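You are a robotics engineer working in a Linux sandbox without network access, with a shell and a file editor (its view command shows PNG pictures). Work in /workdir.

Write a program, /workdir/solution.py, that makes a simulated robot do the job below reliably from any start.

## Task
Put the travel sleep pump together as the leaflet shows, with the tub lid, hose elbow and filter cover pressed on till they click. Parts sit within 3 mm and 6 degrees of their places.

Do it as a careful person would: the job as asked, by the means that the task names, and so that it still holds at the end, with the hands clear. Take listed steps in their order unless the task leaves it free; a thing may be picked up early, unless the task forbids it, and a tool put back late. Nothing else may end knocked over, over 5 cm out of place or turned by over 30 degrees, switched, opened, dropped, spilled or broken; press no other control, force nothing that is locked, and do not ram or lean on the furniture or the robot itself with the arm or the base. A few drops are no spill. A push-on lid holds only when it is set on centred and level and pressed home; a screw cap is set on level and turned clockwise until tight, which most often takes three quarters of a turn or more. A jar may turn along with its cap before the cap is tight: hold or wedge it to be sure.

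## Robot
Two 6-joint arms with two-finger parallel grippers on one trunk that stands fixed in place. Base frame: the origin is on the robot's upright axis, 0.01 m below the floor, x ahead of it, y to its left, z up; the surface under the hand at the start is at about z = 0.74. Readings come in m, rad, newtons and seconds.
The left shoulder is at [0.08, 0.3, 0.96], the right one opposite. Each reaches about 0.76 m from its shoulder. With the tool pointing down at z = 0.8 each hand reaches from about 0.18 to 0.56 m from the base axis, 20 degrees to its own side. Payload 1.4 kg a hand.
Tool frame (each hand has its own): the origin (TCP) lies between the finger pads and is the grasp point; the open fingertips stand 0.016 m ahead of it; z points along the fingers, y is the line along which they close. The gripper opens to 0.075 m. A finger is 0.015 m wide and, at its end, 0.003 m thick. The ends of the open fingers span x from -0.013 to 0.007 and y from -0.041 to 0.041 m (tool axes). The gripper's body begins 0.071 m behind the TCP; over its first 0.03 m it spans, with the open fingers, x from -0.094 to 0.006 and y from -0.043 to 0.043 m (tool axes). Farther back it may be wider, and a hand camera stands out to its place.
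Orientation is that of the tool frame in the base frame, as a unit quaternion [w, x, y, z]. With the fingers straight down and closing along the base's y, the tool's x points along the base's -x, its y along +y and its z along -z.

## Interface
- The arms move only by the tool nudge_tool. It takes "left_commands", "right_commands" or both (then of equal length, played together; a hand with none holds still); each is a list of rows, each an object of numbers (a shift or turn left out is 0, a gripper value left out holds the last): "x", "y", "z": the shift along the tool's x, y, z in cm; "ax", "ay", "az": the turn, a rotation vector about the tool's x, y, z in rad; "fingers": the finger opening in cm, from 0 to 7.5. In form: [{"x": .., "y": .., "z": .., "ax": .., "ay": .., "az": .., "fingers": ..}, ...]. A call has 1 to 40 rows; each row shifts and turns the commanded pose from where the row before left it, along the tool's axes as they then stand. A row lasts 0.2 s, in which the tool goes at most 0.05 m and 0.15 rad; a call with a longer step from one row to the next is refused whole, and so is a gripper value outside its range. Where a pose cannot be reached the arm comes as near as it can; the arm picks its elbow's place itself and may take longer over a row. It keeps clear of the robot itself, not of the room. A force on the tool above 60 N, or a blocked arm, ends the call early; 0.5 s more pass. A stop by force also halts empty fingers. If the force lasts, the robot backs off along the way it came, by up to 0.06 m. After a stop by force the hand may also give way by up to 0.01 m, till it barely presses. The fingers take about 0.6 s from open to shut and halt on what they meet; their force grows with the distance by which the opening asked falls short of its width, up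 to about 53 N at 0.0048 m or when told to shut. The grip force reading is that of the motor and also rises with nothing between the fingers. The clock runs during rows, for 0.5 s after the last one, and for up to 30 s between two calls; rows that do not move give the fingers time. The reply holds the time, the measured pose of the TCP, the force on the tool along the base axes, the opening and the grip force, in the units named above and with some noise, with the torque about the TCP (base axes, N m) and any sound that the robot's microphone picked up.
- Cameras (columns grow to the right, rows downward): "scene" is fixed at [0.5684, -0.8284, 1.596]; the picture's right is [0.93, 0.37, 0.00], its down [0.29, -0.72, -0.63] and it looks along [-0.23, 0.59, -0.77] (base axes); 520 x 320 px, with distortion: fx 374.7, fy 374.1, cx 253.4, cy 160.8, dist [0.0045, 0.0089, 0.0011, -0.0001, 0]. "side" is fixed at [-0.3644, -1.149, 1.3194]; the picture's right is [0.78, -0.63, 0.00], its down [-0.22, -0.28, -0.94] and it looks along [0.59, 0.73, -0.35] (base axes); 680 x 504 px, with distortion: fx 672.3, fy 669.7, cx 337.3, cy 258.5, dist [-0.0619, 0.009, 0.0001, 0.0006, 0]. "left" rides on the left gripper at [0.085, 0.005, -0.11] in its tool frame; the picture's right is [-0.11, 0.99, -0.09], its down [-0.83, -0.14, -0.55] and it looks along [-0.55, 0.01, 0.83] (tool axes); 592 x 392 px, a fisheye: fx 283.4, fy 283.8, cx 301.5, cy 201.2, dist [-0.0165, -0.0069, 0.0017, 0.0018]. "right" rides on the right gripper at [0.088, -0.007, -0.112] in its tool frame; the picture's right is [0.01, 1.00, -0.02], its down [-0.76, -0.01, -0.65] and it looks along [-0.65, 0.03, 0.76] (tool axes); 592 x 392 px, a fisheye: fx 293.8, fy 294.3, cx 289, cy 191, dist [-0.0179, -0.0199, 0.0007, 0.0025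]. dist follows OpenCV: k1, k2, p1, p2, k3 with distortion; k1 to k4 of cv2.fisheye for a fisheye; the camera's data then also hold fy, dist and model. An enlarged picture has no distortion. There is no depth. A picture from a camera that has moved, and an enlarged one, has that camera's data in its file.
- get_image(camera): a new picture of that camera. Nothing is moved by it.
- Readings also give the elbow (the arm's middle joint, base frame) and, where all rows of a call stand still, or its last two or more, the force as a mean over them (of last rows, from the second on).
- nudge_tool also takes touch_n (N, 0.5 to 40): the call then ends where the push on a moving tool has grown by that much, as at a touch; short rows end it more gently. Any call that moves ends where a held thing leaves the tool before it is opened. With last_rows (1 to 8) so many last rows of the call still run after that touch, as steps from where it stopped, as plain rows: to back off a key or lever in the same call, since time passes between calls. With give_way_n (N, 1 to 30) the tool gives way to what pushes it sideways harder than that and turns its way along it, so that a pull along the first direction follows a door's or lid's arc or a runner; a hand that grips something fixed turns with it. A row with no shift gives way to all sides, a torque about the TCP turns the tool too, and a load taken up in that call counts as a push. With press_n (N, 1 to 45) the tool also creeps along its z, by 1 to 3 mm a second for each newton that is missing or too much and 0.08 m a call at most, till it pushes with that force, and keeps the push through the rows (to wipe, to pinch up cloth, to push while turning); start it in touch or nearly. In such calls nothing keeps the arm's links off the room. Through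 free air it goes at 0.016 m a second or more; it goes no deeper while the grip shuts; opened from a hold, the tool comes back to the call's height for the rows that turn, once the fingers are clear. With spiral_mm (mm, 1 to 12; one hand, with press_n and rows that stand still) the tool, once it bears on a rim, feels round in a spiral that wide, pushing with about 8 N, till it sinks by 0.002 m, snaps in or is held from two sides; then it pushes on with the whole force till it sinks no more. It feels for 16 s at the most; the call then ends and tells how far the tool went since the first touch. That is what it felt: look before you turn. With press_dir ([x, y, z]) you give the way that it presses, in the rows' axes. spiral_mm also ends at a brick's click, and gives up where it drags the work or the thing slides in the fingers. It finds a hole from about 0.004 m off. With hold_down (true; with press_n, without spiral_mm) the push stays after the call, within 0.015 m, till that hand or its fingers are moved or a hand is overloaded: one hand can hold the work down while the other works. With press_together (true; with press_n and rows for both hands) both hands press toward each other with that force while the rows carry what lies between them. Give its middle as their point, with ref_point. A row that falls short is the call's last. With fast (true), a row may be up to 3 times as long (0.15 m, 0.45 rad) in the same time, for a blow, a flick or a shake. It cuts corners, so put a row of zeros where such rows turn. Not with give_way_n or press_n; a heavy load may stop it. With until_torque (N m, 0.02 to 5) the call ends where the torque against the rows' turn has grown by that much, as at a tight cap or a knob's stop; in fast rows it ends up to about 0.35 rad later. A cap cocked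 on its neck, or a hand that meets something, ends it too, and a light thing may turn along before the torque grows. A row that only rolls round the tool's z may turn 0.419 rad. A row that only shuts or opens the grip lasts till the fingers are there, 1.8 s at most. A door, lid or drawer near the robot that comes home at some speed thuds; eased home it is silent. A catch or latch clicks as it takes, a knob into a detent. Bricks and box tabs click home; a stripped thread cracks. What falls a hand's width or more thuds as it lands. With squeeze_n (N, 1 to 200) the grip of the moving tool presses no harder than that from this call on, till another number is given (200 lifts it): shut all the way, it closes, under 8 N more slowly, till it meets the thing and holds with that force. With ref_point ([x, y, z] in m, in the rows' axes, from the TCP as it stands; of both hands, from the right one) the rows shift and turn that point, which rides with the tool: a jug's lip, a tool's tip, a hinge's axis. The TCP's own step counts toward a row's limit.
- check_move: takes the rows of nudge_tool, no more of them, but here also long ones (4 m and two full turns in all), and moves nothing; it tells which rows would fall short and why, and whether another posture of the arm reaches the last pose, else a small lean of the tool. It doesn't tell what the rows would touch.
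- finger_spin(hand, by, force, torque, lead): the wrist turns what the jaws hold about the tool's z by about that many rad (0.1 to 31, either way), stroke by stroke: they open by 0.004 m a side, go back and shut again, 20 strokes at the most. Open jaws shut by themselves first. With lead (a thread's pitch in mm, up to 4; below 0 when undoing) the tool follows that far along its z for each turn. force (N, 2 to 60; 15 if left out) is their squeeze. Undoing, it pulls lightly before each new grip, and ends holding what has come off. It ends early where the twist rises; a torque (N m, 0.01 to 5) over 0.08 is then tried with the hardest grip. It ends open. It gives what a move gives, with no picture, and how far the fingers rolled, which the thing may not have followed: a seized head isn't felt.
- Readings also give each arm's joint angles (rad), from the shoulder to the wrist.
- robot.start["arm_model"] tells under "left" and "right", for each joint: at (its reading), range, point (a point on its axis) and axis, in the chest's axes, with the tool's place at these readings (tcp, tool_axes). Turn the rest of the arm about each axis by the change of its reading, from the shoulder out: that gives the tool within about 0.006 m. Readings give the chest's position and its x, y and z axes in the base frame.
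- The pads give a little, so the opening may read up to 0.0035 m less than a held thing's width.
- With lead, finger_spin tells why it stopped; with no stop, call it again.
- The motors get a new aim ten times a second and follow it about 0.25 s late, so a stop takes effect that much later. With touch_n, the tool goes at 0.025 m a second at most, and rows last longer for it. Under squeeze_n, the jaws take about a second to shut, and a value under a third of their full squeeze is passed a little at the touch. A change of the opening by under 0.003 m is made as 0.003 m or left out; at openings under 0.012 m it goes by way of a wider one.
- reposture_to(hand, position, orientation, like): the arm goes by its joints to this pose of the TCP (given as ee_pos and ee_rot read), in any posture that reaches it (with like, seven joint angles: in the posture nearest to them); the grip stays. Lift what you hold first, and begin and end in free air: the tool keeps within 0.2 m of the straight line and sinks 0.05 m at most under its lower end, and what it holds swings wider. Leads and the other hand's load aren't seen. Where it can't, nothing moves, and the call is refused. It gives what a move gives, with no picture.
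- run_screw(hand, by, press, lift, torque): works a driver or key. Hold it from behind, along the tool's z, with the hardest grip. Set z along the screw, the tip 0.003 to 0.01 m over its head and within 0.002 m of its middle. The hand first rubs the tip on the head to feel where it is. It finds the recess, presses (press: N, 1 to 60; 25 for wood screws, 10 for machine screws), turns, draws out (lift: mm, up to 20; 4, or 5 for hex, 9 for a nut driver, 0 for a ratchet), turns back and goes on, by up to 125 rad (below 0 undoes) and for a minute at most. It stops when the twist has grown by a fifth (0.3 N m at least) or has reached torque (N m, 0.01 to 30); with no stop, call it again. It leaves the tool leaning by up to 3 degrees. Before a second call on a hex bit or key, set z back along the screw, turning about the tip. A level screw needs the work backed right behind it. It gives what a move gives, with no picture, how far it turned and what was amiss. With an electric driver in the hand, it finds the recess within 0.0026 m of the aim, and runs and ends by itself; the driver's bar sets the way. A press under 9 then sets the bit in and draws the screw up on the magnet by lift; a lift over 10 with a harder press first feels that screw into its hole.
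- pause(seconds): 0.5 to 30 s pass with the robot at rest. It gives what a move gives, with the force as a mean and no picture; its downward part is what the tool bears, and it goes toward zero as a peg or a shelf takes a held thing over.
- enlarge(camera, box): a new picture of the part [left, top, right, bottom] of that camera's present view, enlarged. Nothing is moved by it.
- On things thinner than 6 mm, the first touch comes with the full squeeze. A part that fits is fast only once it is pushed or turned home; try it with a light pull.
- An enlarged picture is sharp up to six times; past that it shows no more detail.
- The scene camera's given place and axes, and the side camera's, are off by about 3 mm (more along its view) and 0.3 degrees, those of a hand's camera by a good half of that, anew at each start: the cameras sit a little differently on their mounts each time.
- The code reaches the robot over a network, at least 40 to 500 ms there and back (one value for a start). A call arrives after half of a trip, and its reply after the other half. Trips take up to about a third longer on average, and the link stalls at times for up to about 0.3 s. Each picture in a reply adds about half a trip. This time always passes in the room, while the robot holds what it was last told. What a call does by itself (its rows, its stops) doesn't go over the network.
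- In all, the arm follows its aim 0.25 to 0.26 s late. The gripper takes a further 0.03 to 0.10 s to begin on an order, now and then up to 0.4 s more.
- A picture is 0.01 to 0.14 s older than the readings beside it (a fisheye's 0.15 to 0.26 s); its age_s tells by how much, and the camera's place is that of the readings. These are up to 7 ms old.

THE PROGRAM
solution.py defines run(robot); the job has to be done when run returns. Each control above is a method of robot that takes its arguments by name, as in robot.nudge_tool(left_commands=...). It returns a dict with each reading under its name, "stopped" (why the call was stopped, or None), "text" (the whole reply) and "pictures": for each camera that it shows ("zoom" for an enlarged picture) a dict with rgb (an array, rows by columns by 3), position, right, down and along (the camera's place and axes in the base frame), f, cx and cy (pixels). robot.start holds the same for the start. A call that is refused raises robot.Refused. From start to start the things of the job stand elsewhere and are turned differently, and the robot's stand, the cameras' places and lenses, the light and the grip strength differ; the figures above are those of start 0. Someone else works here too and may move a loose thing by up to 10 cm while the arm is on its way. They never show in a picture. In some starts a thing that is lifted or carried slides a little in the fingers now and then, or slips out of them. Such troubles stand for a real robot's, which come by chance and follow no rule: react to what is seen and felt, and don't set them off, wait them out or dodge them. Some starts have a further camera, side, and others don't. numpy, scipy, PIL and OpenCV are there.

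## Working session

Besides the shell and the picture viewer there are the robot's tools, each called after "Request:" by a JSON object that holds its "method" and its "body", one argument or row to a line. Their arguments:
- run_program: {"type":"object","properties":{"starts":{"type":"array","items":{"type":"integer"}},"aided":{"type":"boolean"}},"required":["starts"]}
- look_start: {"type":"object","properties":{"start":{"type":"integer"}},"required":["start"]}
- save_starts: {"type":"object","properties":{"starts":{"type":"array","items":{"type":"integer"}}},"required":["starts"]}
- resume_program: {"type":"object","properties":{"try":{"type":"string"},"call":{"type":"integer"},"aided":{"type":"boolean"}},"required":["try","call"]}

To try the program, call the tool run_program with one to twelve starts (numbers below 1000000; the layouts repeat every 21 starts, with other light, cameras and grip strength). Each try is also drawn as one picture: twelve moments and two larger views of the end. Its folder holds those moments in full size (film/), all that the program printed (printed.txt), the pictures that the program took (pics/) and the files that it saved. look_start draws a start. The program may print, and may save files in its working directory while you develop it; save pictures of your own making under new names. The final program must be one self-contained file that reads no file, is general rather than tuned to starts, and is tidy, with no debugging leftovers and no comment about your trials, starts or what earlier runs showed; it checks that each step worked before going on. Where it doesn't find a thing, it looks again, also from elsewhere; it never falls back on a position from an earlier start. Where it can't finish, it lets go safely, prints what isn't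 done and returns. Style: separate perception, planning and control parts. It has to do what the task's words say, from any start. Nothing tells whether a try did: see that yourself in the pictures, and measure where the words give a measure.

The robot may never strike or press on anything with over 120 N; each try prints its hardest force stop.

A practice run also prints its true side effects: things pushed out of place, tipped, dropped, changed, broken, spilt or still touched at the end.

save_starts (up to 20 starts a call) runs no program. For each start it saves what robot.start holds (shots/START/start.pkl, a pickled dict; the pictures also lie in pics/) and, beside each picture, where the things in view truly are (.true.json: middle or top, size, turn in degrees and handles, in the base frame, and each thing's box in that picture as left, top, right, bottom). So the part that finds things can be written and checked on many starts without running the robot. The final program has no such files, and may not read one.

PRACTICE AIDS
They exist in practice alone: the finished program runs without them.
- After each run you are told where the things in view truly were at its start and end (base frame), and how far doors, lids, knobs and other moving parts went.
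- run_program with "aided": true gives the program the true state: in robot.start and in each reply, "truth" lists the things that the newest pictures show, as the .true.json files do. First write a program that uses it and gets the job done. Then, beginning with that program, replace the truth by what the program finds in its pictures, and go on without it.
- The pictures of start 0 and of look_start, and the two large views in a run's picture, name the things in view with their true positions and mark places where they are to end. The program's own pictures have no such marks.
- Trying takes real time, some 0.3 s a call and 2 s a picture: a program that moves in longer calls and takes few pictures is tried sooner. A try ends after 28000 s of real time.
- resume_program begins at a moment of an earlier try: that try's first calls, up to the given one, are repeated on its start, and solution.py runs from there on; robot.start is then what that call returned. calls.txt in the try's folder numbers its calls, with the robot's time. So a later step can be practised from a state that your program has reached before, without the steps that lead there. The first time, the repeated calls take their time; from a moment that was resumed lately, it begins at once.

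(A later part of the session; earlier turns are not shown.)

```bash
cd /workdir && cat src/a_geometry.py src/b_arm.py src/c_camera.py
```

```text
import contextlib
import functools
import itertools
import math

import cv2
import numpy as np
from scipy import ndimage, optimize, spatial
from scipy.spatial.transform import Rotation

# ======================================================================================
# Geometry: poses are 4 x 4 matrices, lengths are metres.
# ======================================================================================

MM = 0.001
DEG = math.pi / 180
UP = np.array([0.0, 0.0, 1.0])


def pose(position=(0, 0, 0), rotation=None):
    result = np.eye(4)
    result[:3, 3] = position
    if rotation is not None:
        result[:3, :3] = rotation
    return result


def poses(positions, rotations):
    result = np.zeros(rotations.shape[:-2] + (4, 4))
    result[..., :3, :3], result[..., :3, 3], result[..., 3, 3] = rotations, positions, 1
    return result


def turns(axis, angles):
    """Rotation matrices about the x, y or z axis (0, 1 or 2)."""
    first, second = (axis + 1) % 3, (axis + 2) % 3
    result = np.zeros(np.shape(angles) + (3, 3))
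    result[..., axis, axis] = 1
    result[..., first, first] = result[..., second, second] = np.cos(angles)
    result[..., second, first] = np.sin(angles)
    result[..., first, second] = -result[..., second, first]
    return result


def turn(vector):
    """The rotation matrix of a rotation vector."""
    return cv2.Rodrigues(np.asarray(vector, float))[0]


def turn_vector(rotation):
    return Rotation.from_matrix(rotation).as_rotvec()


def level_pose(position, heading):
    return pose(position, turn([0, 0, heading]))


def heading_of(frame):
    return math.atan2(frame[1, 0], frame[0, 0])


def inverse(frame):
    rotation = np.swapaxes(frame[..., :3, :3], -1, -2)
    return poses(-(rotation @ frame[..., :3, 3:])[..., 0], rotation)


def apply(frame, points):
    """Points carried by a pose, or by each of several."""
    if frame.ndim == 2:
        return np.asarray(points) @ frame[:3, :3].T + frame[:3, 3]
    return points @ np.swapaxes(frame[..., :3, :3], -1, -2) + frame[..., None, :3, 3]


def shifted(frame, offset):
    """The pose moved by an offset given in the outer frame."""
    return poses(frame[..., :3, 3] + offset, frame[..., :3, :3])


def gap(first, second):
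    """Distance and angle between two poses."""
    return (float(np.linalg.norm(first[:3, 3] - second[:3, 3])),
            float(np.linalg.norm(turn_vector(first[:3, :3].T @ second[:3, :3]))))


def blend(first, second, share):
    rotation = first[:3, :3] @ turn(share * turn_vector(first[:3, :3].T @ second[:3, :3]))
    return pose(first[:3, 3] + share * (second[:3, 3] - first[:3, 3]), rotation)


def unit(vectors):
    vectors = np.asarray(vectors, float)
    return vectors / np.maximum(np.linalg.norm(vectors, axis=-1, keepdims=True), 1e-12)


def wrap(angle):
    return (angle + math.pi) % (2 * math.pi) - math.pi
from a_geometry import *  # build: drop

# ======================================================================================
# Models: the arms, the cameras and the things of the job.
# ======================================================================================

HANDS = ("left", "right")
LEAST_BEND = 0.2                            # an elbow straighter than this follows its aim badly
FINGERS_DOWN = np.diag([-1.0, 1.0, -1.0])


class Kinematics:
    """Closed-form kinematics of one arm: a swivel, three pitch joints, a wrist swing and a roll.

    Postures are held as (swivel, shoulder, elbow, pitch, swing, roll). Swivel is the azimuth of
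    the arm's plane, and swing and roll are zero with the tool square to that plane."""

    def __init__(self, model, chest):
        used = [0, 1, 3, 4, 5, 6]
        at, limits = np.array(model["at"])[used], np.array(model["range"])[used]
        points, axes = np.array(model["point"])[used] + chest, np.array(model["axis"])[used]
        tool = pose(np.array(model["tcp"]) + chest, np.array(model["tool_axes"]).T)
        outward = np.cross(axes[1], UP)
        wrist = points[5] + axes[5] * np.dot(points[4] - points[5], axes[5])
        links = np.diff([points[1], points[2], points[3], wrist], axis=0)
        self.foot = np.array([*points[0, :2], points[1, 2]])
        self.shoulder_offset = np.dot(points[1] - points[0], outward)
        self.lengths = np.linalg.norm(links, axis=1)
        self.zeros = wrap(np.arctan2(links @ outward, links[:, 2]) - np.cumsum(at[1:4]))
        self.wrist = apply(inverse(tool), wrist)
        self.signs = np.sign([axes[0, 2], 1, 1, 1, np.dot(axes[4], np.cross(links[2], axes[1])),
                              np.dot(axes[5], tool[:3, 2])])
        self.origin = np.array([0, 0, 0, 0, math.pi / 2, 0])
        self.limits = np.sort((limits - self.origin[:, None]) * self.signs[:, None], axis=1)

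    def posture(self, readings):
        return (np.delete(readings, 2) - self.origin) * self.signs

    def skeleton(self, postures):
        """Shoulder, elbow, pitch joint and wrist centre: (..., 4, 3)."""
        postures = np.asarray(postures)
        angles = np.cumsum(postures[..., 1:4], axis=-1) + self.zeros
        lead = np.zeros(angles.shape[:-1] + (1,))
        out = self.shoulder_offset + np.concatenate([lead, np.cumsum(self.lengths * np.sin(angles), -1)], -1)
        rise = np.concatenate([lead, np.cumsum(self.lengths * np.cos(angles), -1)], -1)
        swivel = postures[..., :1]
        return self.foot + np.stack([out * np.cos(swivel), out * np.sin(swivel), rise], axis=-1)

    def links(self, postures):
        """Frames of the upper arm, the forearm and the wrist link, each with z along the link."""
        postures = np.asarray(postures)
        angles = np.cumsum(postures[..., 1:4], axis=-1) + self.zeros
        return poses(self.skeleton(postures)[..., :3, :], turns(2, postures[..., :1]) @ turns(1, angles))

    def forward(self, postures):
        postures = np.asarray(postures)
        link = self.links(postures)[..., 2, :, :]
        rotation = link[..., :3, :3] @ turns(0, -postures[..., 4]) @ turns(2, postures[..., 5])
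        return poses(link[..., :3, 3] + link[..., :3, 2] * self.lengths[2] - rotation @ self.wrist, rotation)

    def levers(self, postures, point):
        """How a point of the tool moves for a turn of each joint: (..., 6, 3)."""
        tool, links = self.forward(postures), self.links(postures)
        side = links[..., 0, :3, 1]
        axes = np.stack([UP + 0 * side, side, side, side, -links[..., 2, :3, 0], tool[..., :3, 2]], axis=-2)
        joints = self.skeleton(postures)[..., [0, 0, 1, 2, 3, 3], :]
        joints[..., 0, :] = self.foot
        return np.cross(axes, (tool[..., :3, :3] @ point + tool[..., :3, 3])[..., None, :] - joints)

    def margin(self, postures):
        """How far (rad) postures stay from the nearest joint limit and from a straight elbow."""
        bend = postures[..., 2] + self.zeros[1] - self.zeros[0]
        free = np.minimum(postures - self.limits[:, 0], self.limits[:, 1] - postures).min(axis=-1)
        return np.minimum(free, bend - LEAST_BEND)

    def solve(self, tools):
        """Postures for tool poses; the elbow is straight where a pose is out of reach."""
        tools = np.asarray(tools)
        along, across = tools[..., :3, 2], tools[..., :3, 0]
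        wrist = tools[..., :3, 3] + tools[..., :3, :3] @ self.wrist - self.foot
        swivel = np.arctan2(wrist[..., 1], wrist[..., 0])
        outward = np.stack([np.cos(swivel), np.sin(swivel), 0 * swivel], axis=-1)
        side = np.cross(UP, outward)
        swing = np.arcsin(np.clip((along * side).sum(-1), -1, 1))
        lean = np.arctan2((along * outward).sum(-1), along[..., 2]) % (2 * math.pi)
        square = outward * np.cos(lean)[..., None] - UP * np.sin(lean)[..., None]
        roll = np.arctan2((np.cross(square, across) * along).sum(-1), (square * across).sum(-1))
        upper, fore, last = self.lengths
        out = np.hypot(wrist[..., 0], wrist[..., 1]) - self.shoulder_offset - last * np.sin(lean)
        rise = wrist[..., 2] - last * np.cos(lean)
        cosine = (out ** 2 + rise ** 2 - upper ** 2 - fore ** 2) / (2 * upper * fore)
        bend = np.arccos(np.clip(cosine, -1, 1))
        first = np.arctan2(out, rise) - np.arctan2(fore * np.sin(bend), upper + fore * np.cos(bend))
        sums = np.stack([first, first + bend, lean], axis=-1) - self.zeros
        pitches = np.diff(sums, axis=-1, prepend=0)
        return np.concatenate([swivel[..., None], pitches, swing[..., None], roll[..., None]], axis=-1)
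from b_arm import *  # build: drop

HUES = np.float32([[0.33, 0.34, 0.33], [1, 0, -1], [-0.5, 1, -0.5]])


class Picture:
    """An image together with the camera that took it."""

    def __init__(self, data):
        axes = np.column_stack([data["right"], data["down"], data["along"]])
        self.pose = pose(data["position"], Rotation.from_matrix(axes).as_matrix())
        self.rgb = np.ascontiguousarray(data["rgb"])
        self.size = np.array(self.rgb.shape[1::-1])
        self.focal = np.array([data["f"], data.get("fy", data["f"])])
        self.centre = np.array([data["cx"], data["cy"]])
        self.lens = data.get("model")
        self.distortion = np.array(data.get("dist", ()), float)
        self.camera, self.cast, self.screens = None, (0, 0), None

    def pixels(self, local):
        """Where points, given in the camera's own frame, show."""
        flat = local[..., :2] / np.maximum(local[..., 2:], 1e-4)
        if self.lens == "fisheye":
            radius = np.maximum(np.linalg.norm(flat, axis=-1, keepdims=True), 1e-9)
            angle = np.arctan(radius)
            flat = flat * angle * np.polyval([*self.distortion[::-1], 1], angle ** 2) / radius
        elif len(self.distortion):
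            square = np.minimum((flat ** 2).sum(axis=-1, keepdims=True), 1.5)
            flat = flat * np.polyval([*self.distortion[1::-1], 1], square)
        return flat * self.focal + self.centre

    def project(self, points):
        return self.pixels(apply(inverse(self.pose), points))

    def colours(self):
        """Lightness against the picture's usual one, red over blue and green over magenta."""
        colours = cv2.transform(np.log(cv2.GaussianBlur(self.rgb.astype(np.float32), (0, 0), 1) + 8), HUES)
        return colours - np.float32([np.percentile(colours[::4, ::4, 0], 60), *self.cast])

    def colour_cast(self):
        """The tint of the light, given that most light surfaces in view are grey."""
        colours = self.colours()
        return np.median(colours[colours[..., 0] > -0.2], axis=0)[1:]

    def slopes(self, grain):
        """Colour gradients along x and y for details of about `grain` pixels, and their noise level."""
        return self._slopes(0.8 * 2 ** int(np.clip(round(math.log2(max(grain, 0.5)) + 0.2), 0, 4)))

    def _slopes(self, blur):
        tones = np.log(cv2.GaussianBlur(self.rgb.astype(np.float32), (0, 0), blur) + 60)
        tones = cv2.transform(tones, HUES * np.float32([[1], [0.7], [0.8]]))
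        slopes = [cv2.Scharr(tones, cv2.CV_32F, 1 - axis, axis, scale=blur / 13) for axis in (0, 1)]
        return slopes, 0.008 + 1.2 * float(np.median(np.linalg.norm(slopes[0][::4, ::4], axis=2)))
```

```bash
cd /workdir && cat src/d_shape.py src/e_things.py
```

```text
from c_camera import *  # build: drop

DARK, ANY, BRIGHT = -1, 0, 1

# Bounds on a colour's lightness, its red over blue and its green over magenta, as logarithms.
ANY_COLOUR = (-9, -9, -9), (9, 9, 9)
PALE = (-0.45, -0.25, -0.12), (9, 0.3, 0.12)
PAPER = (-0.8, -0.25, -0.12), (9, 0.36, 0.12)
GREY = (-1.1, -0.25, -0.12), (0.4, 0.27, 0.12)
BLACK = (-9, -0.3, -0.12), (-0.4, 0.3, 0.1)
BLUE = (-9, -9, -9), (9, -0.3, 0.15)
GREEN = (-9, -9, 0.12), (9, 0.1, 9)
WOOD = (-9, 0.3, -9), (9, 9, 9)


def outline(half_x, half_y, radius, pieces=6):
    """A rectangle with rounded corners, counter-clockwise."""
    quarters = []
    for index, corner in enumerate([(1, 1), (-1, 1), (-1, -1), (1, -1)]):
        angles = (index + np.linspace(0, 1, pieces + 1 if radius else 1)) * math.pi / 2
        if radius >= max(half_x, half_y):
            angles = angles[:-1]
        centre = np.array(corner) * (half_x - radius, half_y - radius)
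        quarters.append(centre + radius * np.column_stack([np.cos(angles), np.sin(angles)]))
    return np.vstack(quarters)


def box_planes(low, high):
    """Six half spaces (normal, offset); a point is inside where normal . point < offset for all."""
    return np.vstack([np.column_stack([np.eye(3), high]), np.column_stack([-np.eye(3), -np.asarray(low)])])


def carry_planes(frame, planes):
    normals = planes[..., :3] @ frame[:3, :3].T
    return np.concatenate([normals, planes[..., 3:] + (normals @ frame[:3, 3])[..., None]], axis=-1)


def block_distances(blocks, points):
    """How far points are from the nearest block, at the least; below 0 inside one."""
    return (blocks[..., :3] @ points.T - blocks[..., 3:]).max(axis=1).min(axis=0, initial=np.inf)


class Shape:
    """What is known of a thing's form: the edges that may show in a picture, and convex
    blocks that stand for its bulk. It is described in millimetres at nominal size."""

    def __init__(self, colour=ANY_COLOUR, contrast=1.0):
        self.colour, self.contrast = colour, contrast
        self.ends = np.zeros((0, 2, 3))
        self.faces = np.zeros((0, 2, 3))    # the normals on both sides of an edge
        self.outward = np.zeros((0, 3))
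        self.weights = np.zeros((0, 2))     # how well an edge shows as an outline and as a crease
        self.tones = np.zeros(0)            # whether the inner side of an outline is dark or bright
        self.blocks = np.zeros((0, 6, 4))

    def _add_edges(self, starts, stops, first, second, weights, tone, frame, outward=None):
        count = len(starts)
        faces = np.stack([np.broadcast_to(first, (count, 3)), np.broadcast_to(second, (count, 3))], axis=1)
        outward = faces.sum(axis=1) if outward is None else outward
        self.ends = np.vstack([self.ends, apply(frame, np.stack([starts, stops], axis=1)) * MM])
        self.faces = np.vstack([self.faces, faces @ frame[:3, :3].T])
        self.outward = np.vstack([self.outward, unit(outward) @ frame[:3, :3].T])
        self.weights = np.vstack([self.weights, np.broadcast_to(weights, (count, 2))])
        self.tones = np.append(self.tones, np.full(count, tone))

    def solid(self, half, profile, at=(0, 0, 0), radius=0, tone=ANY, crease=0.5, weight=1.0, axes=None):
        """A convex body: a rounded rectangle, drawn in at each (height, inset) of the profile."""
        frame = pose(at, axes)
        rings = np.array([np.insert(outline(half[0] - inset, half[1] - inset, radius and max(radius - inset, 0.1)),
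                                    2, height, axis=1) for height, inset in profile])
        onward = np.roll(rings, -1, axis=1)
        sides = unit(np.cross((onward - rings)[:-1], np.diff(rings, axis=0)))
        layers = [-UP, *sides, UP]
        for index, ring in enumerate(rings):
            self._add_edges(ring, onward[index], layers[index], layers[index + 1], (weight, crease), tone, frame)
        for index, side in enumerate(sides):
            self._add_edges(rings[index], rings[index + 1], side, np.roll(side, 1, axis=0),
                            (weight, 0 if radius else crease), tone, frame)
        return self

    def mark(self, half, at, radius=0, tone=ANY, weight=1.0, axes=None):
        """The border of a print or of an opening on a flat face."""
        ring = np.insert(outline(*half, radius), 2, 0, axis=1)
        onward = np.roll(ring, -1, axis=0)
        self._add_edges(ring, onward, UP, np.zeros(3), (weight, 0), tone, pose(at, axes),
                        outward=np.cross(onward - ring, UP))
        return self

    def line(self, points, outward, facing, tone):
        """A stretch of outline that shows from one side."""
        self._add_edges(points[:-1], points[1:], facing, np.zeros(3), (1, 0), tone, np.eye(4), outward)
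        return self

    def block(self, half, heights, at=(0, 0, 0), axes=None):
        planes = box_planes((-half[0], -half[1], heights[0]), (*half, heights[1]))
        self.blocks = np.vstack([self.blocks, [carry_planes(pose(at, axes), planes) * (1, 1, 1, MM)]])
        return self

    def post(self, radius, heights, at=(0, 0, 0), axes=np.eye(3)):
        """The bulk of a cylinder, as blocks that lie within it."""
        for step in range(4):
            self.block((radius * math.cos(math.pi / 8), radius * math.sin(math.pi / 8)), heights, at,
                       axes @ turn([0, 0, step * math.pi / 4]))
        return self

    def walls(self, outer, inner, heights, at=(0, 0, 0)):
        middle, thickness = np.add(outer, inner) / 2, np.subtract(outer, inner) / 2
        for side in (1, -1):
            self.block((thickness[0], outer[1]), heights, np.add(at, (side * middle[0], 0, 0)))
            self.block((outer[0], thickness[1]), heights, np.add(at, (0, side * middle[1], 0)))
        return self

    def finish(self):
        corners = self.ends.reshape(-1, 3)
        self.middle = (corners.min(axis=0) + corners.max(axis=0)) / 2
        self.radius = np.linalg.norm(corners - self.middle, axis=1).max()
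        points = np.linspace(self.ends[:, 0], self.ends[:, 1], 12).reshape(-1, 3)
        points = points[np.argsort(-np.linalg.norm(points - self.middle, axis=1))]
        self.points = points[np.unique(np.round((points - self.middle) / (self.radius / 5)), axis=0,
                                       return_index=True)[1]]
        return self


def chamfered(low, high, foot=0.0, top=0.0):
    """The profile of a body with cut edges."""
    return (([(low, foot)] if foot else []) + [(low + foot, 0), (high - top, 0)] + ([(high, top)] if top else []))


def rounded(low, high, foot=0.0, top=0.0):
    """The profile of a body with rounded edges."""
    quarter = [(1 - math.cos(angle), 1 - math.sin(angle)) for angle in np.linspace(0, math.pi / 2, 4)]
    lower = [(low + foot * rise, foot * inset) for rise, inset in quarter] if foot else [(low, 0)]
    upper = [(high - top * rise, top * inset) for rise, inset in quarter[::-1]] if top else [(high, 0)]
    return lower + upper


def hidden(eye, points, blocks, shrink=0.4 * MM):
    """Which points have a block between them and the eye. A camera's own housing hides nothing."""
    blocks = blocks[(blocks[..., :3] @ eye - blocks[..., 3]).max(axis=1) > 20 * MM]
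    if not len(blocks) or not len(points):
        return np.zeros(len(points), bool)
    normals = blocks[..., :3].transpose(1, 0, 2)
    slack = (blocks[..., 3].T - shrink - normals @ eye)[..., None].astype(np.float32)
    rates = (normals @ (points - eye).T).astype(np.float32) + np.float32(1e-12)
    crossing = slack / rates
    enter = np.where(rates < 0, crossing, 0).max(axis=0)
    leave = np.where(rates > 0, crossing, 1).min(axis=0)
    return (enter < np.minimum(leave, 1)).any(axis=0)
from d_shape import *  # build: drop

FRONT, BACK, SIDEWAYS = turns(0, math.pi / 2), turns(0, -math.pi / 2), turns(2, math.pi / 2)
BAY, HOLDER, KNOB = (66, 0, 0), (-45, 32, 0), (-10, -35, 0)


def pump_shape():
    """x runs to the tub's bay, y to the pump's back, and z up from the table."""
    shape = Shape().solid((104, 67.4), rounded(0, 16, 2, 2), (-2.2, 0, 0), 12.4, DARK, crease=0, weight=0.6)
    shape.block((100, 66), (0, 15))
    body = (-42, 0, 0)
    shape.solid((65, 68), rounded(16, 82, 4.3, 4.3), body, 14, crease=0, weight=0.7)
    shape.block((64.5, 57), (16, 81), body).block((54, 67.5), (16, 81), body).block((61, 64), (16, 82), body)
    shape.mark((28, 17), (-70, -35, 82.5), tone=DARK).mark((25.1, 14.05), (-70, -35, 82.5), tone=BRIGHT)
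    shape.solid((13.9, 13.9), chamfered(82, 89, 0, 1.5), KNOB, 13.9, DARK, crease=0).post(13.9, (82, 89), KNOB)
    shape.solid((25.4, 14.3), chamfered(82, 94), HOLDER, tone=DARK, crease=0.3).block((25.4, 14.3), (82, 93.5), HOLDER)
    shape.solid((37.6, 64.6), chamfered(16, 40), BAY, crease=0.7).walls((37.6, 64.6), (29.4, 56.4), (14, 37), BAY)
    shape.walls((37.6, 64.6), (32.4, 59.4), (14, 40), BAY)
    shape.mark((29.4, 56.4), (66, 0, 37), tone=DARK, weight=0.7).mark((26, 26), (66, 0, 16.3), 26, BRIGHT)
    for vent in range(-6, 7, 2):
        shape.mark((1, 9), (6 * vent - 43, -68.1, 35), tone=DARK, weight=0.4, axes=FRONT)
    return shape.finish()


def tub_shape():
    shape = Shape(PALE, 0.6).solid((29, 56), chamfered(0.5, 60), crease=0.8).walls((29, 56), (26, 53), (0, 60))
    shape.mark((26, 53), (0, 0, 60)).mark((26, 53), (0, 0, 4), weight=0.4).block((28, 55), (0, 4))
    for side, axes in ((-1, FRONT), (1, BACK)):
        shape.mark((18, 0.6), (0, 56.1 * side, 45), tone=DARK, axes=axes).block((2, 5.8), (4, 39), (24 * side, 0, 0))
    return shape.finish()


def slab_shape(half, height, chamfer, colour):
    shape = Shape(colour).solid(half, chamfered(0, height, chamfer, chamfer), crease=0.4)
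    return shape.block(half, (0.2, height - 0.2)).finish()


def seal_shape():
    shape = Shape(BLUE).solid((29, 56), rounded(4, 9, 1.3, 1.3), radius=1, crease=0)
    shape.walls((28.8, 55.8), (22, 49), (4, 9)).walls((25.6, 52.6), (22, 49), (0, 8))
    return shape.mark((22, 49), (0, 0, 8.5), weight=0.8).mark((22, 49), (0, 0, 0.3), weight=0.8).finish()


def lid_shape():
    shape = Shape(BLACK).solid((29, 56), rounded(4.7, 16.2, 2, 2), radius=5, tone=DARK, crease=0)
    shape.solid((21.6, 48.6), chamfered(0, 4.7), tone=DARK, crease=0, weight=0.2)
    shape.block((28, 55), (4.7, 16.2)).block((21.6, 48.6), (0, 5))
    shape.solid((15, 15), chamfered(16.2, 30), radius=15, crease=0.8).post(15, (16.2, 28.5))
    return shape.mark((11.2, 11.2), (0, 0, 29), 11.2, DARK).finish()


def elbow_shape():
    """The plug points down and the spout along y."""
    shape = Shape(PALE).solid((11, 11), chamfered(0, 14, 1.5), radius=11, crease=0.3).post(11, (1, 14))
    shape.solid((13.5, 13.5), chamfered(14, 46, 1, 4), radius=13.5, crease=0.4).post(13.5, (15, 43))
    shape.solid((11, 11), chamfered(0, 34, 0, 1), (0, 0, 31), 11, crease=0.3, axes=BACK)
    shape.post(11, (0, 33), (0, 0, 31), BACK).block((7, 7), (40, 46))
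    return shape.mark((9.1, 9.1), (0, 34, 31), 9.1, DARK, axes=BACK).finish()


def pleated_shape():
    shape = slab_shape((22, 3), 30, 0.8, PAPER)
    for (side, axes), pleat in itertools.product(((-1, FRONT), (1, BACK)), (-18, -6, 6, 18)):
        shape.mark((0.5, 12), (pleat, 3 * side, 15), tone=DARK, weight=0.4, axes=axes)
    return shape


def cover_shape():
    shape = Shape(BLACK).solid((29, 18), rounded(0, 34, 1.35, 1.35), radius=1.35, tone=DARK, crease=0)
    for slot in range(-4, 5):
        shape.mark((1.06, 11), (5 * slot, 0, 34), tone=DARK, weight=0.4)
    return shape.block((28.8, 17.8), (0, 34)).finish()


def board_shape(fixtures):
    """A parts board with its rails and clips, each given as (middle, half size, height, corner radius)."""
    shape = Shape(WOOD).solid((100, 130), chamfered(0, 8), radius=10).block((97, 127), (0, 6))
    for middle, half, height, radius in fixtures:
        shape.solid(half, chamfered(8, height), (*middle, 0), radius).block(half, (0, height - 2), (*middle, 0))
    return shape.finish()


def leaflet_shape():
    """A sheet that leans back on a stand from its lower edge, toward x."""
    lean = turns(1, 30 * DEG)
    shape = Shape().solid((1, 210), chamfered(0, 303), axes=lean)
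    return shape.block((50, 210), (0, 303), 49 * lean[:, 0], lean).finish()


class Grip:
    """Two opposite patches that the pads can take. They lie across y of `axes` and reach `half` along its x and z."""

    def __init__(self, at, axes, width, half, penalty=0.0):
        self.at, self.axes, self.penalty = np.array(at) * MM, axes, penalty
        self.width, self.half = width * MM, np.array(half) * MM


def resting_poses(shape, symmetries):
    """The ways in which a shape can lie on a table: (rotation, height of its origin, how steady it is)."""
    points = np.unique(shape.ends.reshape(-1, 3).round(5), axis=0)
    hull = spatial.ConvexHull(points)
    weight_at = shape.middle * (0.4, 0.4, 1)
    rests = []
    for *normal, offset in np.unique(hull.equations.round(4), axis=0):
        rotation = Rotation.align_vectors([-UP], [normal])[0].as_matrix()
        turned, centre = points @ rotation.T, rotation @ weight_at
        footprint = cv2.convexHull((turned[turned[:, 2] < offset + 0.3 * MM, :2] / MM).astype(np.float32))
        steadiness = cv2.pointPolygonTest(footprint, tuple(centre[:2] / MM), True) * MM / (centre[2] - offset)
        rests.append((rotation, -offset, steadiness))
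    kept = []
    for rest in sorted(rests, key=lambda rest: -rest[2] * (1 + 0.01 * rest[0][2, 2])):
        if rest[2] > 0.02 and all(np.max(rest[0][2] @ symmetries[:, :3, :3] @ other[0][2]) < 0.9 for other in kept):
            kept.append(rest)
    return kept


class Part:
    """A part and how it goes onto the pump; lengths are given in millimetres.

    seat: where its origin ends up on the pump. lead: how far above that it first meets its guides.
    short: how far above the seat it may be let go. pushes: (spot, finger opening) for pushing it home.
    flips: the axes about which half a turn leaves it as it was."""

    def __init__(self, name, shape, seat, lead, short, grips, pushes, clicks=False, flips=(2,), squeeze=25):
        self.name, self.shape, self.grips, self.clicks, self.squeeze = name, shape, grips, clicks, squeeze
        self.seat, self.lead, self.short = np.array(seat) * MM, lead * MM, short * MM
        self.pushes = [(np.array(spot) * MM, opening * MM) for spot, opening in pushes]
        self.symmetries = np.array([np.eye(4)] + [pose(shape.middle, turns(axis, math.pi)) @ pose(-shape.middle)
                                                  for axis in flips])
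        self.rests = resting_poses(shape, self.symmetries)
        self.topples = any(rotation[2, 2] > 0.9 and steadiness < 0.4 for rotation, _, steadiness in self.rests)


def rim_grips(half, thickness, height, half_height):
    """Grips on each of a frame's four sides."""
    grips = []
    for side in (1, -1):
        grips += [Grip((side * (half[0] - thickness / 2), 0, height), SIDEWAYS, thickness, (30, half_height)),
                  Grip((0, side * (half[1] - thickness / 2), height), np.eye(3), thickness, (18, half_height))]
    return grips


def slab_grips(half, height, edge_penalty):
    middle = (0, 0, height / 2)
    return [Grip(middle, np.eye(3), 2 * half[1], (half[0] - 1, height / 2 - 1)),
            Grip(middle, SIDEWAYS, 2 * half[0], (half[1] - 1, height / 2 - 1), edge_penalty)]


def elbow_grips():
    grips = [Grip((0, 10.25, 31), np.eye(3), 47.5, (0, 10))] * 3
    grips += [Grip((0, 0, 29), turns(2, angle * DEG), 27, (0, 13)) for angle in range(45, 136, 15)]
    return grips + [Grip((0, 24, 31), turns(1, angle * DEG) @ FRONT, 22, (0, 8), 0.5) for angle in (0, 90)]


PUMP, LEAFLET = "pump", "leaflet"
PARTS = [
    Part("water tub", tub_shape(), (66, 0, 16), 24, 6,
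         [Grip((0, 0, 48), SIDEWAYS, 58, (30, 12)), *rim_grips((29, 56), 3, 48, 12)],
         [((27.5, 0, 60), 0)]),
    Part("baffle", slab_shape((25.5, 1.75), 51, 0.8, GREY), (66, 0, 20), 56, 22, slab_grips((25.6, 1.75), 51, 0.5),
         [((0, 0, 51), 0)], flips=(0, 1, 2)),
    Part("tub seal", seal_shape(), (66, 0, 72), 4, 3, rim_grips((29, 56), 7, 6.5, 2.5),
         [((25.5, 0, 9), 0), ((-25.5, 0, 9), 0)]),
    Part("tub lid", lid_shape(), (66, 0, 76.3), 5, 1,
         [Grip((0, 0, 10.5), SIDEWAYS, 58, (20, 4.5))] * 4
         + [Grip((0, 0, 23), turns(2, angle * DEG), 30, (0, 7), 0.3) for angle in range(0, 180, 15)],
         [((0, 0, 16.2), 40)], clicks=True),
    Part("hose elbow", elbow_shape(), (66, 0, 92.3), 14, 3, elbow_grips(),
         [((0, 0, 46), 0)], clicks=True, flips=()),
    Part("pleated filter", pleated_shape(), (-45, 24.1, 82), 12, 6, slab_grips((22, 3), 30, 0),
         [((0, 0, 30), 0)], flips=(0, 1, 2)),
    Part("coarse filter", slab_shape((22, 5.5), 30, 1, GREEN), (-45, 37.4, 82), 12, 6, slab_grips((22, 5.5), 30, 0),
         [((0, 0, 30), 0)], flips=(0, 1, 2)),
    Part("filter cover", cover_shape(), (-45, 32, 82), 30, 5,
         [Grip((0, 0, 17), np.eye(3), 36, (27, 16)), Grip((0, 0, 17), SIDEWAYS, 58, (16, 16), 0.1)],
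         [((0, 0, 34), 0)], clicks=True),
]
BOARDS = {
    "tub board": board_shape([((48, 32), (37, 4), 20, 0), ((48, 100), (37, 4), 20, 0),
                              ((-48, -26), (37, 4), 16, 0), ((-48, -96), (37, 4), 16, 0),
                              ((-75, 70), (3, 6), 22, 0), ((-24, 70), (3, 6), 22, 0)]),
    "filter board": board_shape([((45, 60), (16, 16), 18, 16), ((23, -30), (3, 10), 18, 0), ((67, -30), (3, 10), 18, 0),
                                 ((23, -88), (3, 7), 18, 0), ((67, -88), (3, 7), 18, 0)]),
}
SHAPES = {PUMP: pump_shape(), LEAFLET: leaflet_shape(), **BOARDS, **{part.name: part.shape for part in PARTS}}
STANDING_FLAT = (PUMP, LEAFLET, *BOARDS)

# The hand in its tool frame, in millimetres. A section is (z, least x, most x, least y, most y); for
# a finger, y counts outward from its pad.
FINGER = [(16, -6, 6.5, 0, 3), (-13, -27, 7, 0, 8), (-40, -48, 7, 0, 18), (-57, -75, 7, 0, 24),
          (-64, -100, 7, 0, 26), (-80, -100, 7, 0, 26)]
FINGER_GRAIN = (5, 10, 16, 20, 28)
PALM = [(-66, -97, 7, -45, 45), (-101, -97, 7, -45, 45)]
WRIST = [(-101, -74, -14, -30, 30), (-198, -74, -14, -30, 30)]
ARM_LINKS = [[(0, -45, 45, -45, 45), (300, -45, 45, -45, 45)], [(-40, -90, 40, -40, 40), (270, -40, 35, -40, 40)],
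             [(-35, -95, 35, -36, 36), (100, -95, 35, -32, 32)]]
WIDEST = 75 * MM
TIP_CORNERS = np.array([[-5.5, 0, 16], [6, 0, 16]]) * MM


def fingertip_shape(opening):
    """The outline of both fingertips as the hand's own camera sees it."""
    outline_points = np.array([(6.3, 13.2, -26.3), (6.1, 7.67, -12.7), (6.6, 2.44, 14.3), (5.6, 1.84, 14.8),
                               (5.6, 0.2, 14.8), (-4.3, 0.05, 14.8), (-16.7, 0.07, 1.7), (-39.7, 1.1, -28.3)])
    outward = np.array([(0, 1, 0), (0, 1, 0), (0, 1, 1), (0, 0, 1), (0, -1, 1), (0, -1, 0), (0, -1, 0)], float)
    shape = Shape()
    for mirror in ((1, 1, 1), (1, -1, 1)):
        shape.line((outline_points + (0, opening / MM / 2, 0)) * mirror, outward * mirror, (1, 0, 0), DARK)
    return shape.finish()


class Loft:
    """The convex block between two sections, as half spaces and as points on its skin."""

    def __init__(self, sections, grain, frame=np.eye(4), side=0):
        corners = np.array([[[(x, y * (side or 1), z) for y in spans[2:]] for x in spans[:2]]
                            for z, *spans in sections])
        corners = apply(frame, corners * MM)
        self.side = side
        self.planes = []
        for axis, end in itertools.product(range(3), range(2)):
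            face = corners.take(end, axis)
            normal = unit(np.cross(face[1, 1] - face[0, 0], face[1, 0] - face[0, 1]))
            normal *= np.sign(normal @ (face.mean(axis=(0, 1)) - corners.mean(axis=(0, 1, 2))))
            self.planes.append([*normal, (face @ normal).max()])
        shares = [np.linspace(0, 1, 1 + math.ceil(np.linalg.norm(np.diff(corners, axis=axis), axis=-1).mean()
                                                  / (grain * MM))) for axis in range(3)]
        grid = np.einsum("ai,bj,ck,ijkd->abcd", *[np.column_stack([1 - share, share]) for share in shares], corners)
        skin = np.ones(grid.shape[:3], bool)
        skin[1:-1, 1:-1, 1:-1] = False
        self.points = grid[skin]


class Bulk:
    """The room that an arm takes up, and how far each point of its skin should stay from other things."""

    def __init__(self, mount):
        back = apply(mount, (0, 0, -15 * MM))
        reach = np.array([-44, 0, -125]) * MM - back
        across = unit(np.cross(reach, UP))
        stalk = pose(back, np.column_stack([across, np.cross(unit(reach), across), unit(reach)]))
        lofts = [Loft(FINGER[index:index + 2], grain, side=side)
                 for side in (1, -1) for index, grain in enumerate(FINGER_GRAIN)]
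        lofts += [Loft(PALM, 22), Loft(WRIST, 30), Loft([(-27, -12, 12, -12, 12), (-2, -12, 12, -12, 12)], 13, mount),
                  Loft([(0, -6, 6, -6, 6), (np.linalg.norm(reach) / MM, -6, 6, -6, 6)], 20, stalk)]
        self.links = [Loft(sections, 50) for sections in ARM_LINKS]
        self.planes = np.array([loft.planes for loft in lofts])
        self.plane_travel = self.planes[..., 1:2] * np.array([[[0, 0, 0, loft.side / 2]] for loft in lofts])
        self.points = np.vstack([loft.points for loft in lofts])
        self.point_travel = np.vstack([np.tile([0, loft.side / 2, 0], (len(loft.points), 1)) for loft in lofts])
        spread_out = self.points + self.point_travel * WIDEST
        self.outermost = spread_out[spatial.ConvexHull(spread_out).vertices]
        self.allowance = np.concatenate([MM + 0.04 * np.linalg.norm(self.points - (0, 0, 16 * MM), axis=1),
                                         np.full(sum(len(link.points) for link in self.links[1:]), 15 * MM)])

    def skin(self, tools, links, openings):
        hand = self.points + self.point_travel * np.reshape(openings, (-1, 1, 1))
        return np.concatenate([apply(tools, hand)] + [apply(links[:, index], self.links[index].points)
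                                                      for index in (1, 2)], axis=1)

    def blocks(self, tool, links, opening):
        return np.vstack([carry_planes(tool, self.planes + self.plane_travel * opening),
                          [carry_planes(frame, np.array(link.planes)) for frame, link in zip(links, self.links)]])
```

```bash
cd /workdir && cat src/f_fit.py src/g_world.py
```

```text
from e_things import *  # build: drop


def spread(shift, angle):
    """The covariance of a small motion (three shifts, three turns) with these deviations."""
    return np.diag(np.concatenate([np.broadcast_to(shift, 3), np.broadcast_to(angle, 3)]) ** 2)


def surprise(motion, doubt):
    return motion @ np.linalg.solve(doubt, motion)


class Body:
    """A shape at a size and a pose. Small motions of a body turn about its pivot, in outer axes."""

    def __init__(self, shape, scale, frame):
        self.shape, self.scale, self.pose = shape, scale, frame

    def at(self, frame):
        return Body(self.shape, self.scale, frame)

    def pivot(self):
        return apply(self.pose, self.shape.middle * self.scale)

    def points(self):
        return apply(self.pose, self.shape.points * self.scale)

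    def blocks(self):
        return carry_planes(self.pose, self.shape.blocks * (1, 1, 1, self.scale))

    def moved(self, motion):
        return self.at(small_motion(motion, self.pivot()) @ self.pose)


def small_motion(motion, pivot):
    rotation = turn(motion[3:])
    return pose(pivot + motion[:3] - rotation @ pivot, rotation)


class Contour:
    """Evenly spread points on those edges of a body that a picture should show."""

    def __init__(self, picture, body, blocks, count, cropped=True):
        shape = body.shape
        eye = picture.pose[:3, 3]
        sight = unit(apply(inverse(body.pose), eye) / body.scale - shape.ends[:, 0])
        facing = (np.einsum("nfk,nk->nf", shape.faces, sight) > 0).sum(axis=1)
        weights = np.where(facing == 1, shape.weights[:, 0], np.where(facing == 2, shape.weights[:, 1], 0))
        edges = np.flatnonzero(weights if weights.any() else weights + 1)
        ends = apply(body.pose, shape.ends[edges] * body.scale)
        along = ends[:, 1] - ends[:, 0]
        lengths = np.linalg.norm(np.cross(along, unit(ends[:, 0] - eye)), axis=1) + 1e-9
        totals = np.cumsum(lengths)
        stations = (np.arange(count) + 0.5) * totals[-1] / count
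        index = np.searchsorted(totals, stations)
        shares = (totals[index] - stations) / lengths[index]
        points = ends[index, 1] - along[index] * shares[:, None]
        pixels = picture.project(points)
        shown = np.all((pixels > 3) & (pixels < picture.size - 4), axis=1) | (not cropped)
        shown[shown] = ~hidden(eye, points[shown], np.vstack([body.blocks(), blocks]))
        index, self.shares = index[shown], shares[shown]
        self.edges, self.points, self.pixels = edges[index], points[shown], pixels[shown]
        self.weights = weights[self.edges]
        self.tones = np.where(facing[self.edges] == 1, shape.tones[self.edges], 0)
        self.tangents = unit(picture.project(self.points + 1e-4 * unit(along[index])) - self.pixels)
        self.normals = self.tangents[:, ::-1] * (1, -1)
        outward = picture.project(self.points + 1e-4 * shape.outward[self.edges] @ body.pose[:3, :3].T) - self.pixels
        self.normals *= np.where((outward * self.normals).sum(axis=1) < 0, -1, 1)[:, None]
        local = apply(inverse(picture.pose), self.points)
        across = self.normals * picture.focal / local[:, 2:]
        self.pulls = np.column_stack([across, -(across * local[:, :2]).sum(axis=1) / local[:, 2]]) @ picture.pose[:3, :3].T
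        self.zoom = np.linalg.norm(self.pulls, axis=1)
        self.pulls /= self.zoom[:, None]
        self.spacing, self.contrast = totals[-1] / count, shape.contrast

    def rates(self, pivot):
        """How far each point goes across its edge, in metres as seen, for a small motion."""
        return np.hstack([self.pulls, np.cross(self.points - pivot, self.pulls)])

    def profiles(self, picture, reach, steps):
        """The strength (0 to 1) of edges in the picture at even steps across each point, and the steps."""
        offsets = np.linspace(-reach, reach, steps)
        step = offsets[1] - offsets[0]
        if not len(self.points):
            return np.zeros((0, steps), np.float32), offsets
        slopes, floor = picture.slopes(step * np.median(self.zoom))
        centres = self.pixels[:, None] + (self.normals * self.zoom[:, None])[:, None] * offsets[:, None]
        change = 0
        for along in np.linspace(-0.4, 0.4, 5) * min(self.spacing, 4 * MM):
            places = (centres + (self.tangents * (along * self.zoom)[:, None])[:, None]).astype(np.float32)
            for axis in (0, 1):
                change = change + (cv2.remap(slopes[axis], places, None, cv2.INTER_LINEAR)
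                                   * self.normals[:, axis, None, None].astype(np.float32) / 5)
        power = np.linalg.norm(change, axis=2)
        power[change[..., 0] * self.tones[:, None] > 0.5 * power] *= 0.15
        return power / (floor * self.contrast), offsets

    def peaks(self, picture, reach, keep=5):
        """Offsets and strengths (0 to 1) of the clearest edges near each point."""
        power, offsets = self.profiles(picture, reach, 41)
        before, here, after = power[:, :-2], power[:, 1:-1], power[:, 2:]
        heights = np.where((here >= before) & (here > after), here, 0)
        between = 0.5 * (before - after) / np.minimum(before - 2 * here + after, -1e-6)
        places = offsets[1:-1] + np.clip(between, -0.5, 0.5) * (offsets[1] - offsets[0])
        best = np.argsort(-heights, axis=1)[:, :keep]
        heights = np.take_along_axis(heights, best, axis=1)
        strengths = heights ** 2 / (heights ** 2 + 2.0) * (0.6 + 0.4 * heights / (heights[:, :1] + 1e-6))
        return np.take_along_axis(places, best, axis=1), strengths


class Evidence:
    """Edges found near the contours of bodies that move as one, linear in that motion."""

    def __init__(self, views, pivot, reach, count):
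        self.contours = [Contour(picture, body, blocks, count) for picture, body, blocks in views]
        found = [contour.peaks(view[0], reach) for contour, view in zip(self.contours, views)]
        self.places = np.vstack([places for places, _ in found]).astype(np.float32)
        self.strengths = np.vstack([strengths for _, strengths in found]).astype(np.float32)
        self.rates = np.vstack([contour.rates(pivot) for contour in self.contours])
        self.weights = np.concatenate([contour.weights for contour in self.contours])
        self.noise = np.hypot(0.12 * MM, 0.5 / np.concatenate([contour.zoom for contour in self.contours]))

    def _matches(self, motions, width):
        misses = self.places - (motions @ self.rates.T).astype(np.float32)[..., None]
        widths = np.maximum(width, 1.5 * self.noise).astype(np.float32)[:, None]
        return misses, self.strengths * np.exp(-0.5 * np.minimum((misses / widths) ** 2, 60)), widths[:, 0]

    def support(self, motions, width):
        """The share of the contour that lies on edges after each of these motions."""
        return self._matches(motions, width)[1].max(axis=-1) @ self.weights / max(self.weights.sum(), 1e-9)

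    def all_round(self, motion, width):
        """Above 0 where most of the contour lies on edges in each direction, and not only along one."""
        normals = np.vstack([contour.normals for contour in self.contours])
        gains = self.weights * (self._matches(motion, width)[1].max(axis=-1) - 0.5) / max(self.weights.sum(), 1e-9)
        return 2 * np.linalg.eigvalsh((normals.T * gains) @ normals)[0]

    def improve(self, motions, width, prior, prior_information):
        """One robust least-squares step for each motion; also gives the information in the edges."""
        misses, matches, widths = self._matches(motions, width)
        matches = matches * self.strengths
        shares = matches / (matches.sum(axis=-1, keepdims=True) + 0.15)
        worth = self.weights / widths ** 2 * min(1.0, 60 * len(self.contours) / max(len(widths), 1))
        information = (self.rates.T * (shares.sum(axis=-1) * worth)[:, None]) @ self.rates
        pull = ((shares * misses).sum(axis=-1) * worth) @ self.rates + (prior - motions) @ prior_information
        return motions + np.linalg.solve(information + prior_information, pull[..., None])[..., 0], information


class Fit:
    """The motion that lays bodies onto their edges in the pictures.

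    `views` holds (picture, body, blocks that may hide it); `doubt` is the covariance of the motion."""

    def __init__(self, views, doubt, pivot=None, count=260):
        self.pivot = views[0][1].pivot() if pivot is None else pivot
        prior_information = np.linalg.inv(doubt)
        rates = np.vstack([Contour(*view, 60).rates(self.pivot) for view in views] + [np.zeros((1, 6))])
        reach = np.clip(2.5 * np.sqrt(np.percentile(((rates @ doubt) * rates).sum(axis=1), 90)), 2 * MM, 20 * MM)
        random = np.random.default_rng(0)
        total = np.zeros(6)
        scatter = doubt
        while True:
            self.motion = small_motion(total, self.pivot)
            self.evidence = Evidence([(picture, body.at(self.motion @ body.pose), blocks)
                                      for picture, body, blocks in views], self.pivot + total[:3], reach, count)
            tries = random.standard_normal((int(reach / MM * 60), 6)) @ np.linalg.cholesky(scatter).T
            tries = tries[np.argsort(-self.evidence.support(tries, reach / 8))[:len(tries) // 25]]
            tries[-1] = 0
            for width in reach / np.array([6, 8, 10, 14, 18, 18]):
                tries, information = self.evidence.improve(tries, width, -total, prior_information)
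            supports = self.evidence.support(tries, reach / 18)
            surprises = (((tries + total) @ prior_information) * (tries + total)).sum(axis=1)
            best = np.argmax(supports - 0.002 * surprises)
            total = total + tries[best]
            if reach <= 1.5 * MM:
                break
            reach = max(reach / 3, 1.5 * MM)
            rates = self.evidence.rates
            scatter = np.linalg.inv(prior_information + rates.T @ rates / (len(rates) + 1) / (reach / 8) ** 2)
        self.vector = total
        self.motion = small_motion(total, self.pivot)
        self.information = information[best]
        self.support = float(self.evidence.support(tries[best], 0.3 * MM))
        self.all_round = self.evidence.all_round(tries[best], 0.3 * MM)
        self.shown = len(self.evidence.weights) / (count * len(views))
        self.body = views[0][1].at(self.motion @ views[0][1].pose)
from f_fit import *  # build: drop


class Frame:
    """A rigid frame with an uncertain pose in its parent; its six numbers are a small motion about `middle`."""

    size = 6

    def __init__(self, parent, anchor, middle=np.zeros(3)):
        self.parent, self.anchor, self.middle = parent, anchor, middle

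    def local(self, change):
        return small_motion(change, apply(self.anchor, self.middle)) @ self.anchor

    def absorb(self, change):
        self.anchor = self.local(change)

    def pose(self):
        return self.parent.pose() @ self.anchor if self.parent else self.anchor


class Arm:
    """An arm's readings, and the errors that lie between them and where the tool truly is."""

    OFFSETS, SAG, BASE, WOBBLE = (slice(start, start + 6) for start in range(0, 24, 6))
    WOBBLE_SPREAD = np.array([0.8 * MM] * 3 + [0.2 * DEG] * 3)
    SPREAD = np.array([0.02, 0.02, 0.02, 0.05, 0.045, 0.04, 1e-4, 0.03, 0.03, 0.08, 0.08, 1e-4,
                       0.01, 0.004, 0.004, 0.01, 0.015, 0.003, *WOBBLE_SPREAD])
    WEIGHT_AT = np.array([-0.04, 0, -0.1])
    size, parent = len(SPREAD), None

    def __init__(self, name, start):
        self.name = name
        self.kinematics = Kinematics(start["arm_model"][name], np.array(start["chest position"]))
        self.errors = np.zeros(self.size)
        self.posture = self.home = self.kinematics.solve(self.read_tool(start))
        self.opening = start[name + "_opening"]
        self.mount = inverse(self.read_tool(start)) @ Picture(start["pictures"][name]).pose
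        self.bulk = Bulk(self.mount)

    def read_tool(self, reply):
        rotation = Rotation.from_quat(np.roll(reply[self.name + "_ee_rot"], -1))
        return pose(reply[self.name + "_ee_pos"], rotation.as_matrix())

    def _slack(self, postures, errors):
        return errors[self.OFFSETS] + errors[self.SAG] * self.kinematics.levers(postures, self.WEIGHT_AT)[..., 2]

    def frames(self, postures, change=0):
        """The true poses of the tool and of the links at these readings."""
        errors = self.errors + change
        base = small_motion(errors[self.BASE], self.kinematics.foot)
        true = postures + self._slack(postures, errors)
        tools = base @ self.kinematics.forward(true) @ small_motion(errors[self.WOBBLE], np.zeros(3))
        return tools, base @ self.kinematics.links(true)

    def solve(self, tools):
        """The readings at which the tool truly has these poses, and their margins (below 0: out of reach)."""
        base = small_motion(self.errors[self.BASE], self.kinematics.foot)
        true = self.kinematics.solve(inverse(base) @ tools @ inverse(small_motion(self.errors[self.WOBBLE], np.zeros(3))))
        postures = true - self._slack(true - self.errors[self.OFFSETS], self.errors)
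        return postures, np.minimum(self.kinematics.margin(postures), self.kinematics.margin(true) + 0.05)

    def local(self, change):
        return self.frames(self.posture, change)[0]

    def absorb(self, change):
        self.errors = self.errors + change

    def pose(self):
        return self.local(0)

    def blocks(self, posture=None):
        return self.bulk.blocks(*self.frames(self.posture if posture is None else posture), self.opening)

    def skin(self, postures, openings):
        return self.bulk.skin(*self.frames(postures), openings)

    def room_to_itself(self, postures):
        """How much nearer the hand may come to its own upper arm."""
        tools = inverse(self.kinematics.links(postures)[:, 0]) @ self.kinematics.forward(postures)
        planes = np.array(self.bulk.links[0].planes)
        return (apply(tools, self.bulk.outermost) @ planes[:, :3].T - planes[:, 3]).max(axis=2).min(axis=1) - 10 * MM


class World:
    """What is believed of the arms, the cameras and the things: a Kalman filter over all their errors.

    The first number of the state is the size of the things against their nominal one."""

    def __init__(self, start):
        self.scale = 1.0
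        self.covariance = np.array([[0.05 ** 2]])
        self.spans = {}
        self.arms = {hand: Arm(hand, start) for hand in HANDS}
        self.cameras, self.things = {}, {}
        for arm in self.arms.values():
            self._enrol(arm, np.diag(arm.SPREAD ** 2))
        for name, data in start["pictures"].items():
            arm = self.arms.get(name)
            self.cameras[name] = Frame(arm, arm.mount if arm else Picture(data).pose)
            self._enrol(self.cameras[name], spread(2.5 * MM, 0.2 * DEG) if arm else spread(4 * MM, 0.35 * DEG))
        across = np.concatenate([arm.skin(arm.posture[None], WIDEST)[0, :, 1] for arm in self.arms.values()])
        self.free_sides = across.min() - 15 * MM, across.max() + 15 * MM    # no wall stands between these

    def _enrol(self, frame, doubt):
        if frame not in self.spans:
            self.spans[frame] = slice(len(self.covariance), len(self.covariance) + frame.size)
            self.covariance = np.pad(self.covariance, (0, frame.size))
        span = self.spans[frame]
        self.covariance[span], self.covariance[:, span] = 0, 0
        self.covariance[span, span] = doubt

    def put(self, name, frame, doubt, parent=None):
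        """Takes a thing to be at this pose from now on, riding on the parent; the doubt is in the parent's axes."""
        thing = self.things.setdefault(name, Frame(None, frame, SHAPES[name].middle * self.size_of(name)))
        thing.parent, thing.anchor = parent, inverse(parent.pose()) @ frame if parent else frame
        self._enrol(thing, doubt)

    def forget(self, name):
        self.things.pop(name, None)

    def loosen(self, name, doubt):
        span = self.spans[self.things[name]]
        self.covariance[span, span] += doubt

    def size_of(self, name):
        return 1.0 if name == LEAFLET else self.scale

    def body(self, name):
        return Body(SHAPES[name], self.size_of(name), self.things[name].pose())

    def other(self, arm):
        return next(other for other in self.arms.values() if other is not arm)

    def held_by(self, arm):
        return next((name for name, thing in self.things.items() if thing.parent is arm), None)

    def holder(self, name):
        return next((arm for arm in self.arms.values() if self.held_by(arm) == name), None)

    def table_height(self):
        return self.things[PUMP].pose()[2, 3]

    def seats(self, part):
        return self.things[PUMP].pose() @ poses((part.seat + part.symmetries[:, :3, 3]) * self.scale,
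                                                part.symmetries[:, :3, :3])

    def nearest_seat(self, part, frame):
        return min(self.seats(part), key=lambda seat: gap(seat, frame)[1])

    def move_arm(self, arm, posture):
        """A new reading. The part of the arm's error that no model explains fades as the joints travel."""
        kept = math.exp(-np.abs(posture - arm.posture).sum() / 0.8)
        arm.posture = posture
        arm.errors[arm.WOBBLE] *= kept
        wobble = np.arange(len(self.covariance))[self.spans[arm]][arm.WOBBLE]
        self.covariance[wobble] *= kept
        self.covariance[:, wobble] *= kept
        self.covariance[wobble, wobble] += (1 - kept ** 2) * arm.WOBBLE_SPREAD ** 2

    def rates(self, frame, pivot):
        """The small motion of a frame, about the pivot, for a change in each number of the state."""
        rates = np.zeros((6, len(self.covariance)))
        while frame:
            outer = frame.parent.pose() if frame.parent else np.eye(4)
            back = inverse(frame.pose())
            for column, change in enumerate(np.eye(frame.size) * 1e-5, self.spans[frame].start):
                motion = (outer @ frame.local(change) @ back - np.eye(4)) / 1e-5
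                rates[:, column] = [*apply(motion, pivot), motion[2, 1], motion[0, 2], motion[1, 0]]
            frame = frame.parent
        return rates

    def seen_rates(self, name, camera):
        """The same for a thing as a camera sees it: a larger thing looks like a nearer one."""
        pivot, eye = self.body(name).pivot(), self.cameras[camera]
        rates = self.rates(self.things[name], pivot) - self.rates(eye, pivot)
        rates[:3, 0] = (eye.pose() - self.things[name].pose())[:3, 3] / self.scale * (name != LEAFLET)
        return rates

    def doubt(self, rates):
        return rates @ self.covariance @ rates.T

    def learn(self, rates, motion, noise, keep_doubt=False):
        gain = np.linalg.solve(self.doubt(rates) + noise, rates @ self.covariance).T
        change = gain @ motion
        if not keep_doubt:
            rest = np.eye(len(change)) - gain @ rates
            self.covariance = rest @ self.covariance @ rest.T + gain @ noise @ gain.T
        self.scale += change[0]
        for frame, span in self.spans.items():
            frame.absorb(change[span])
```

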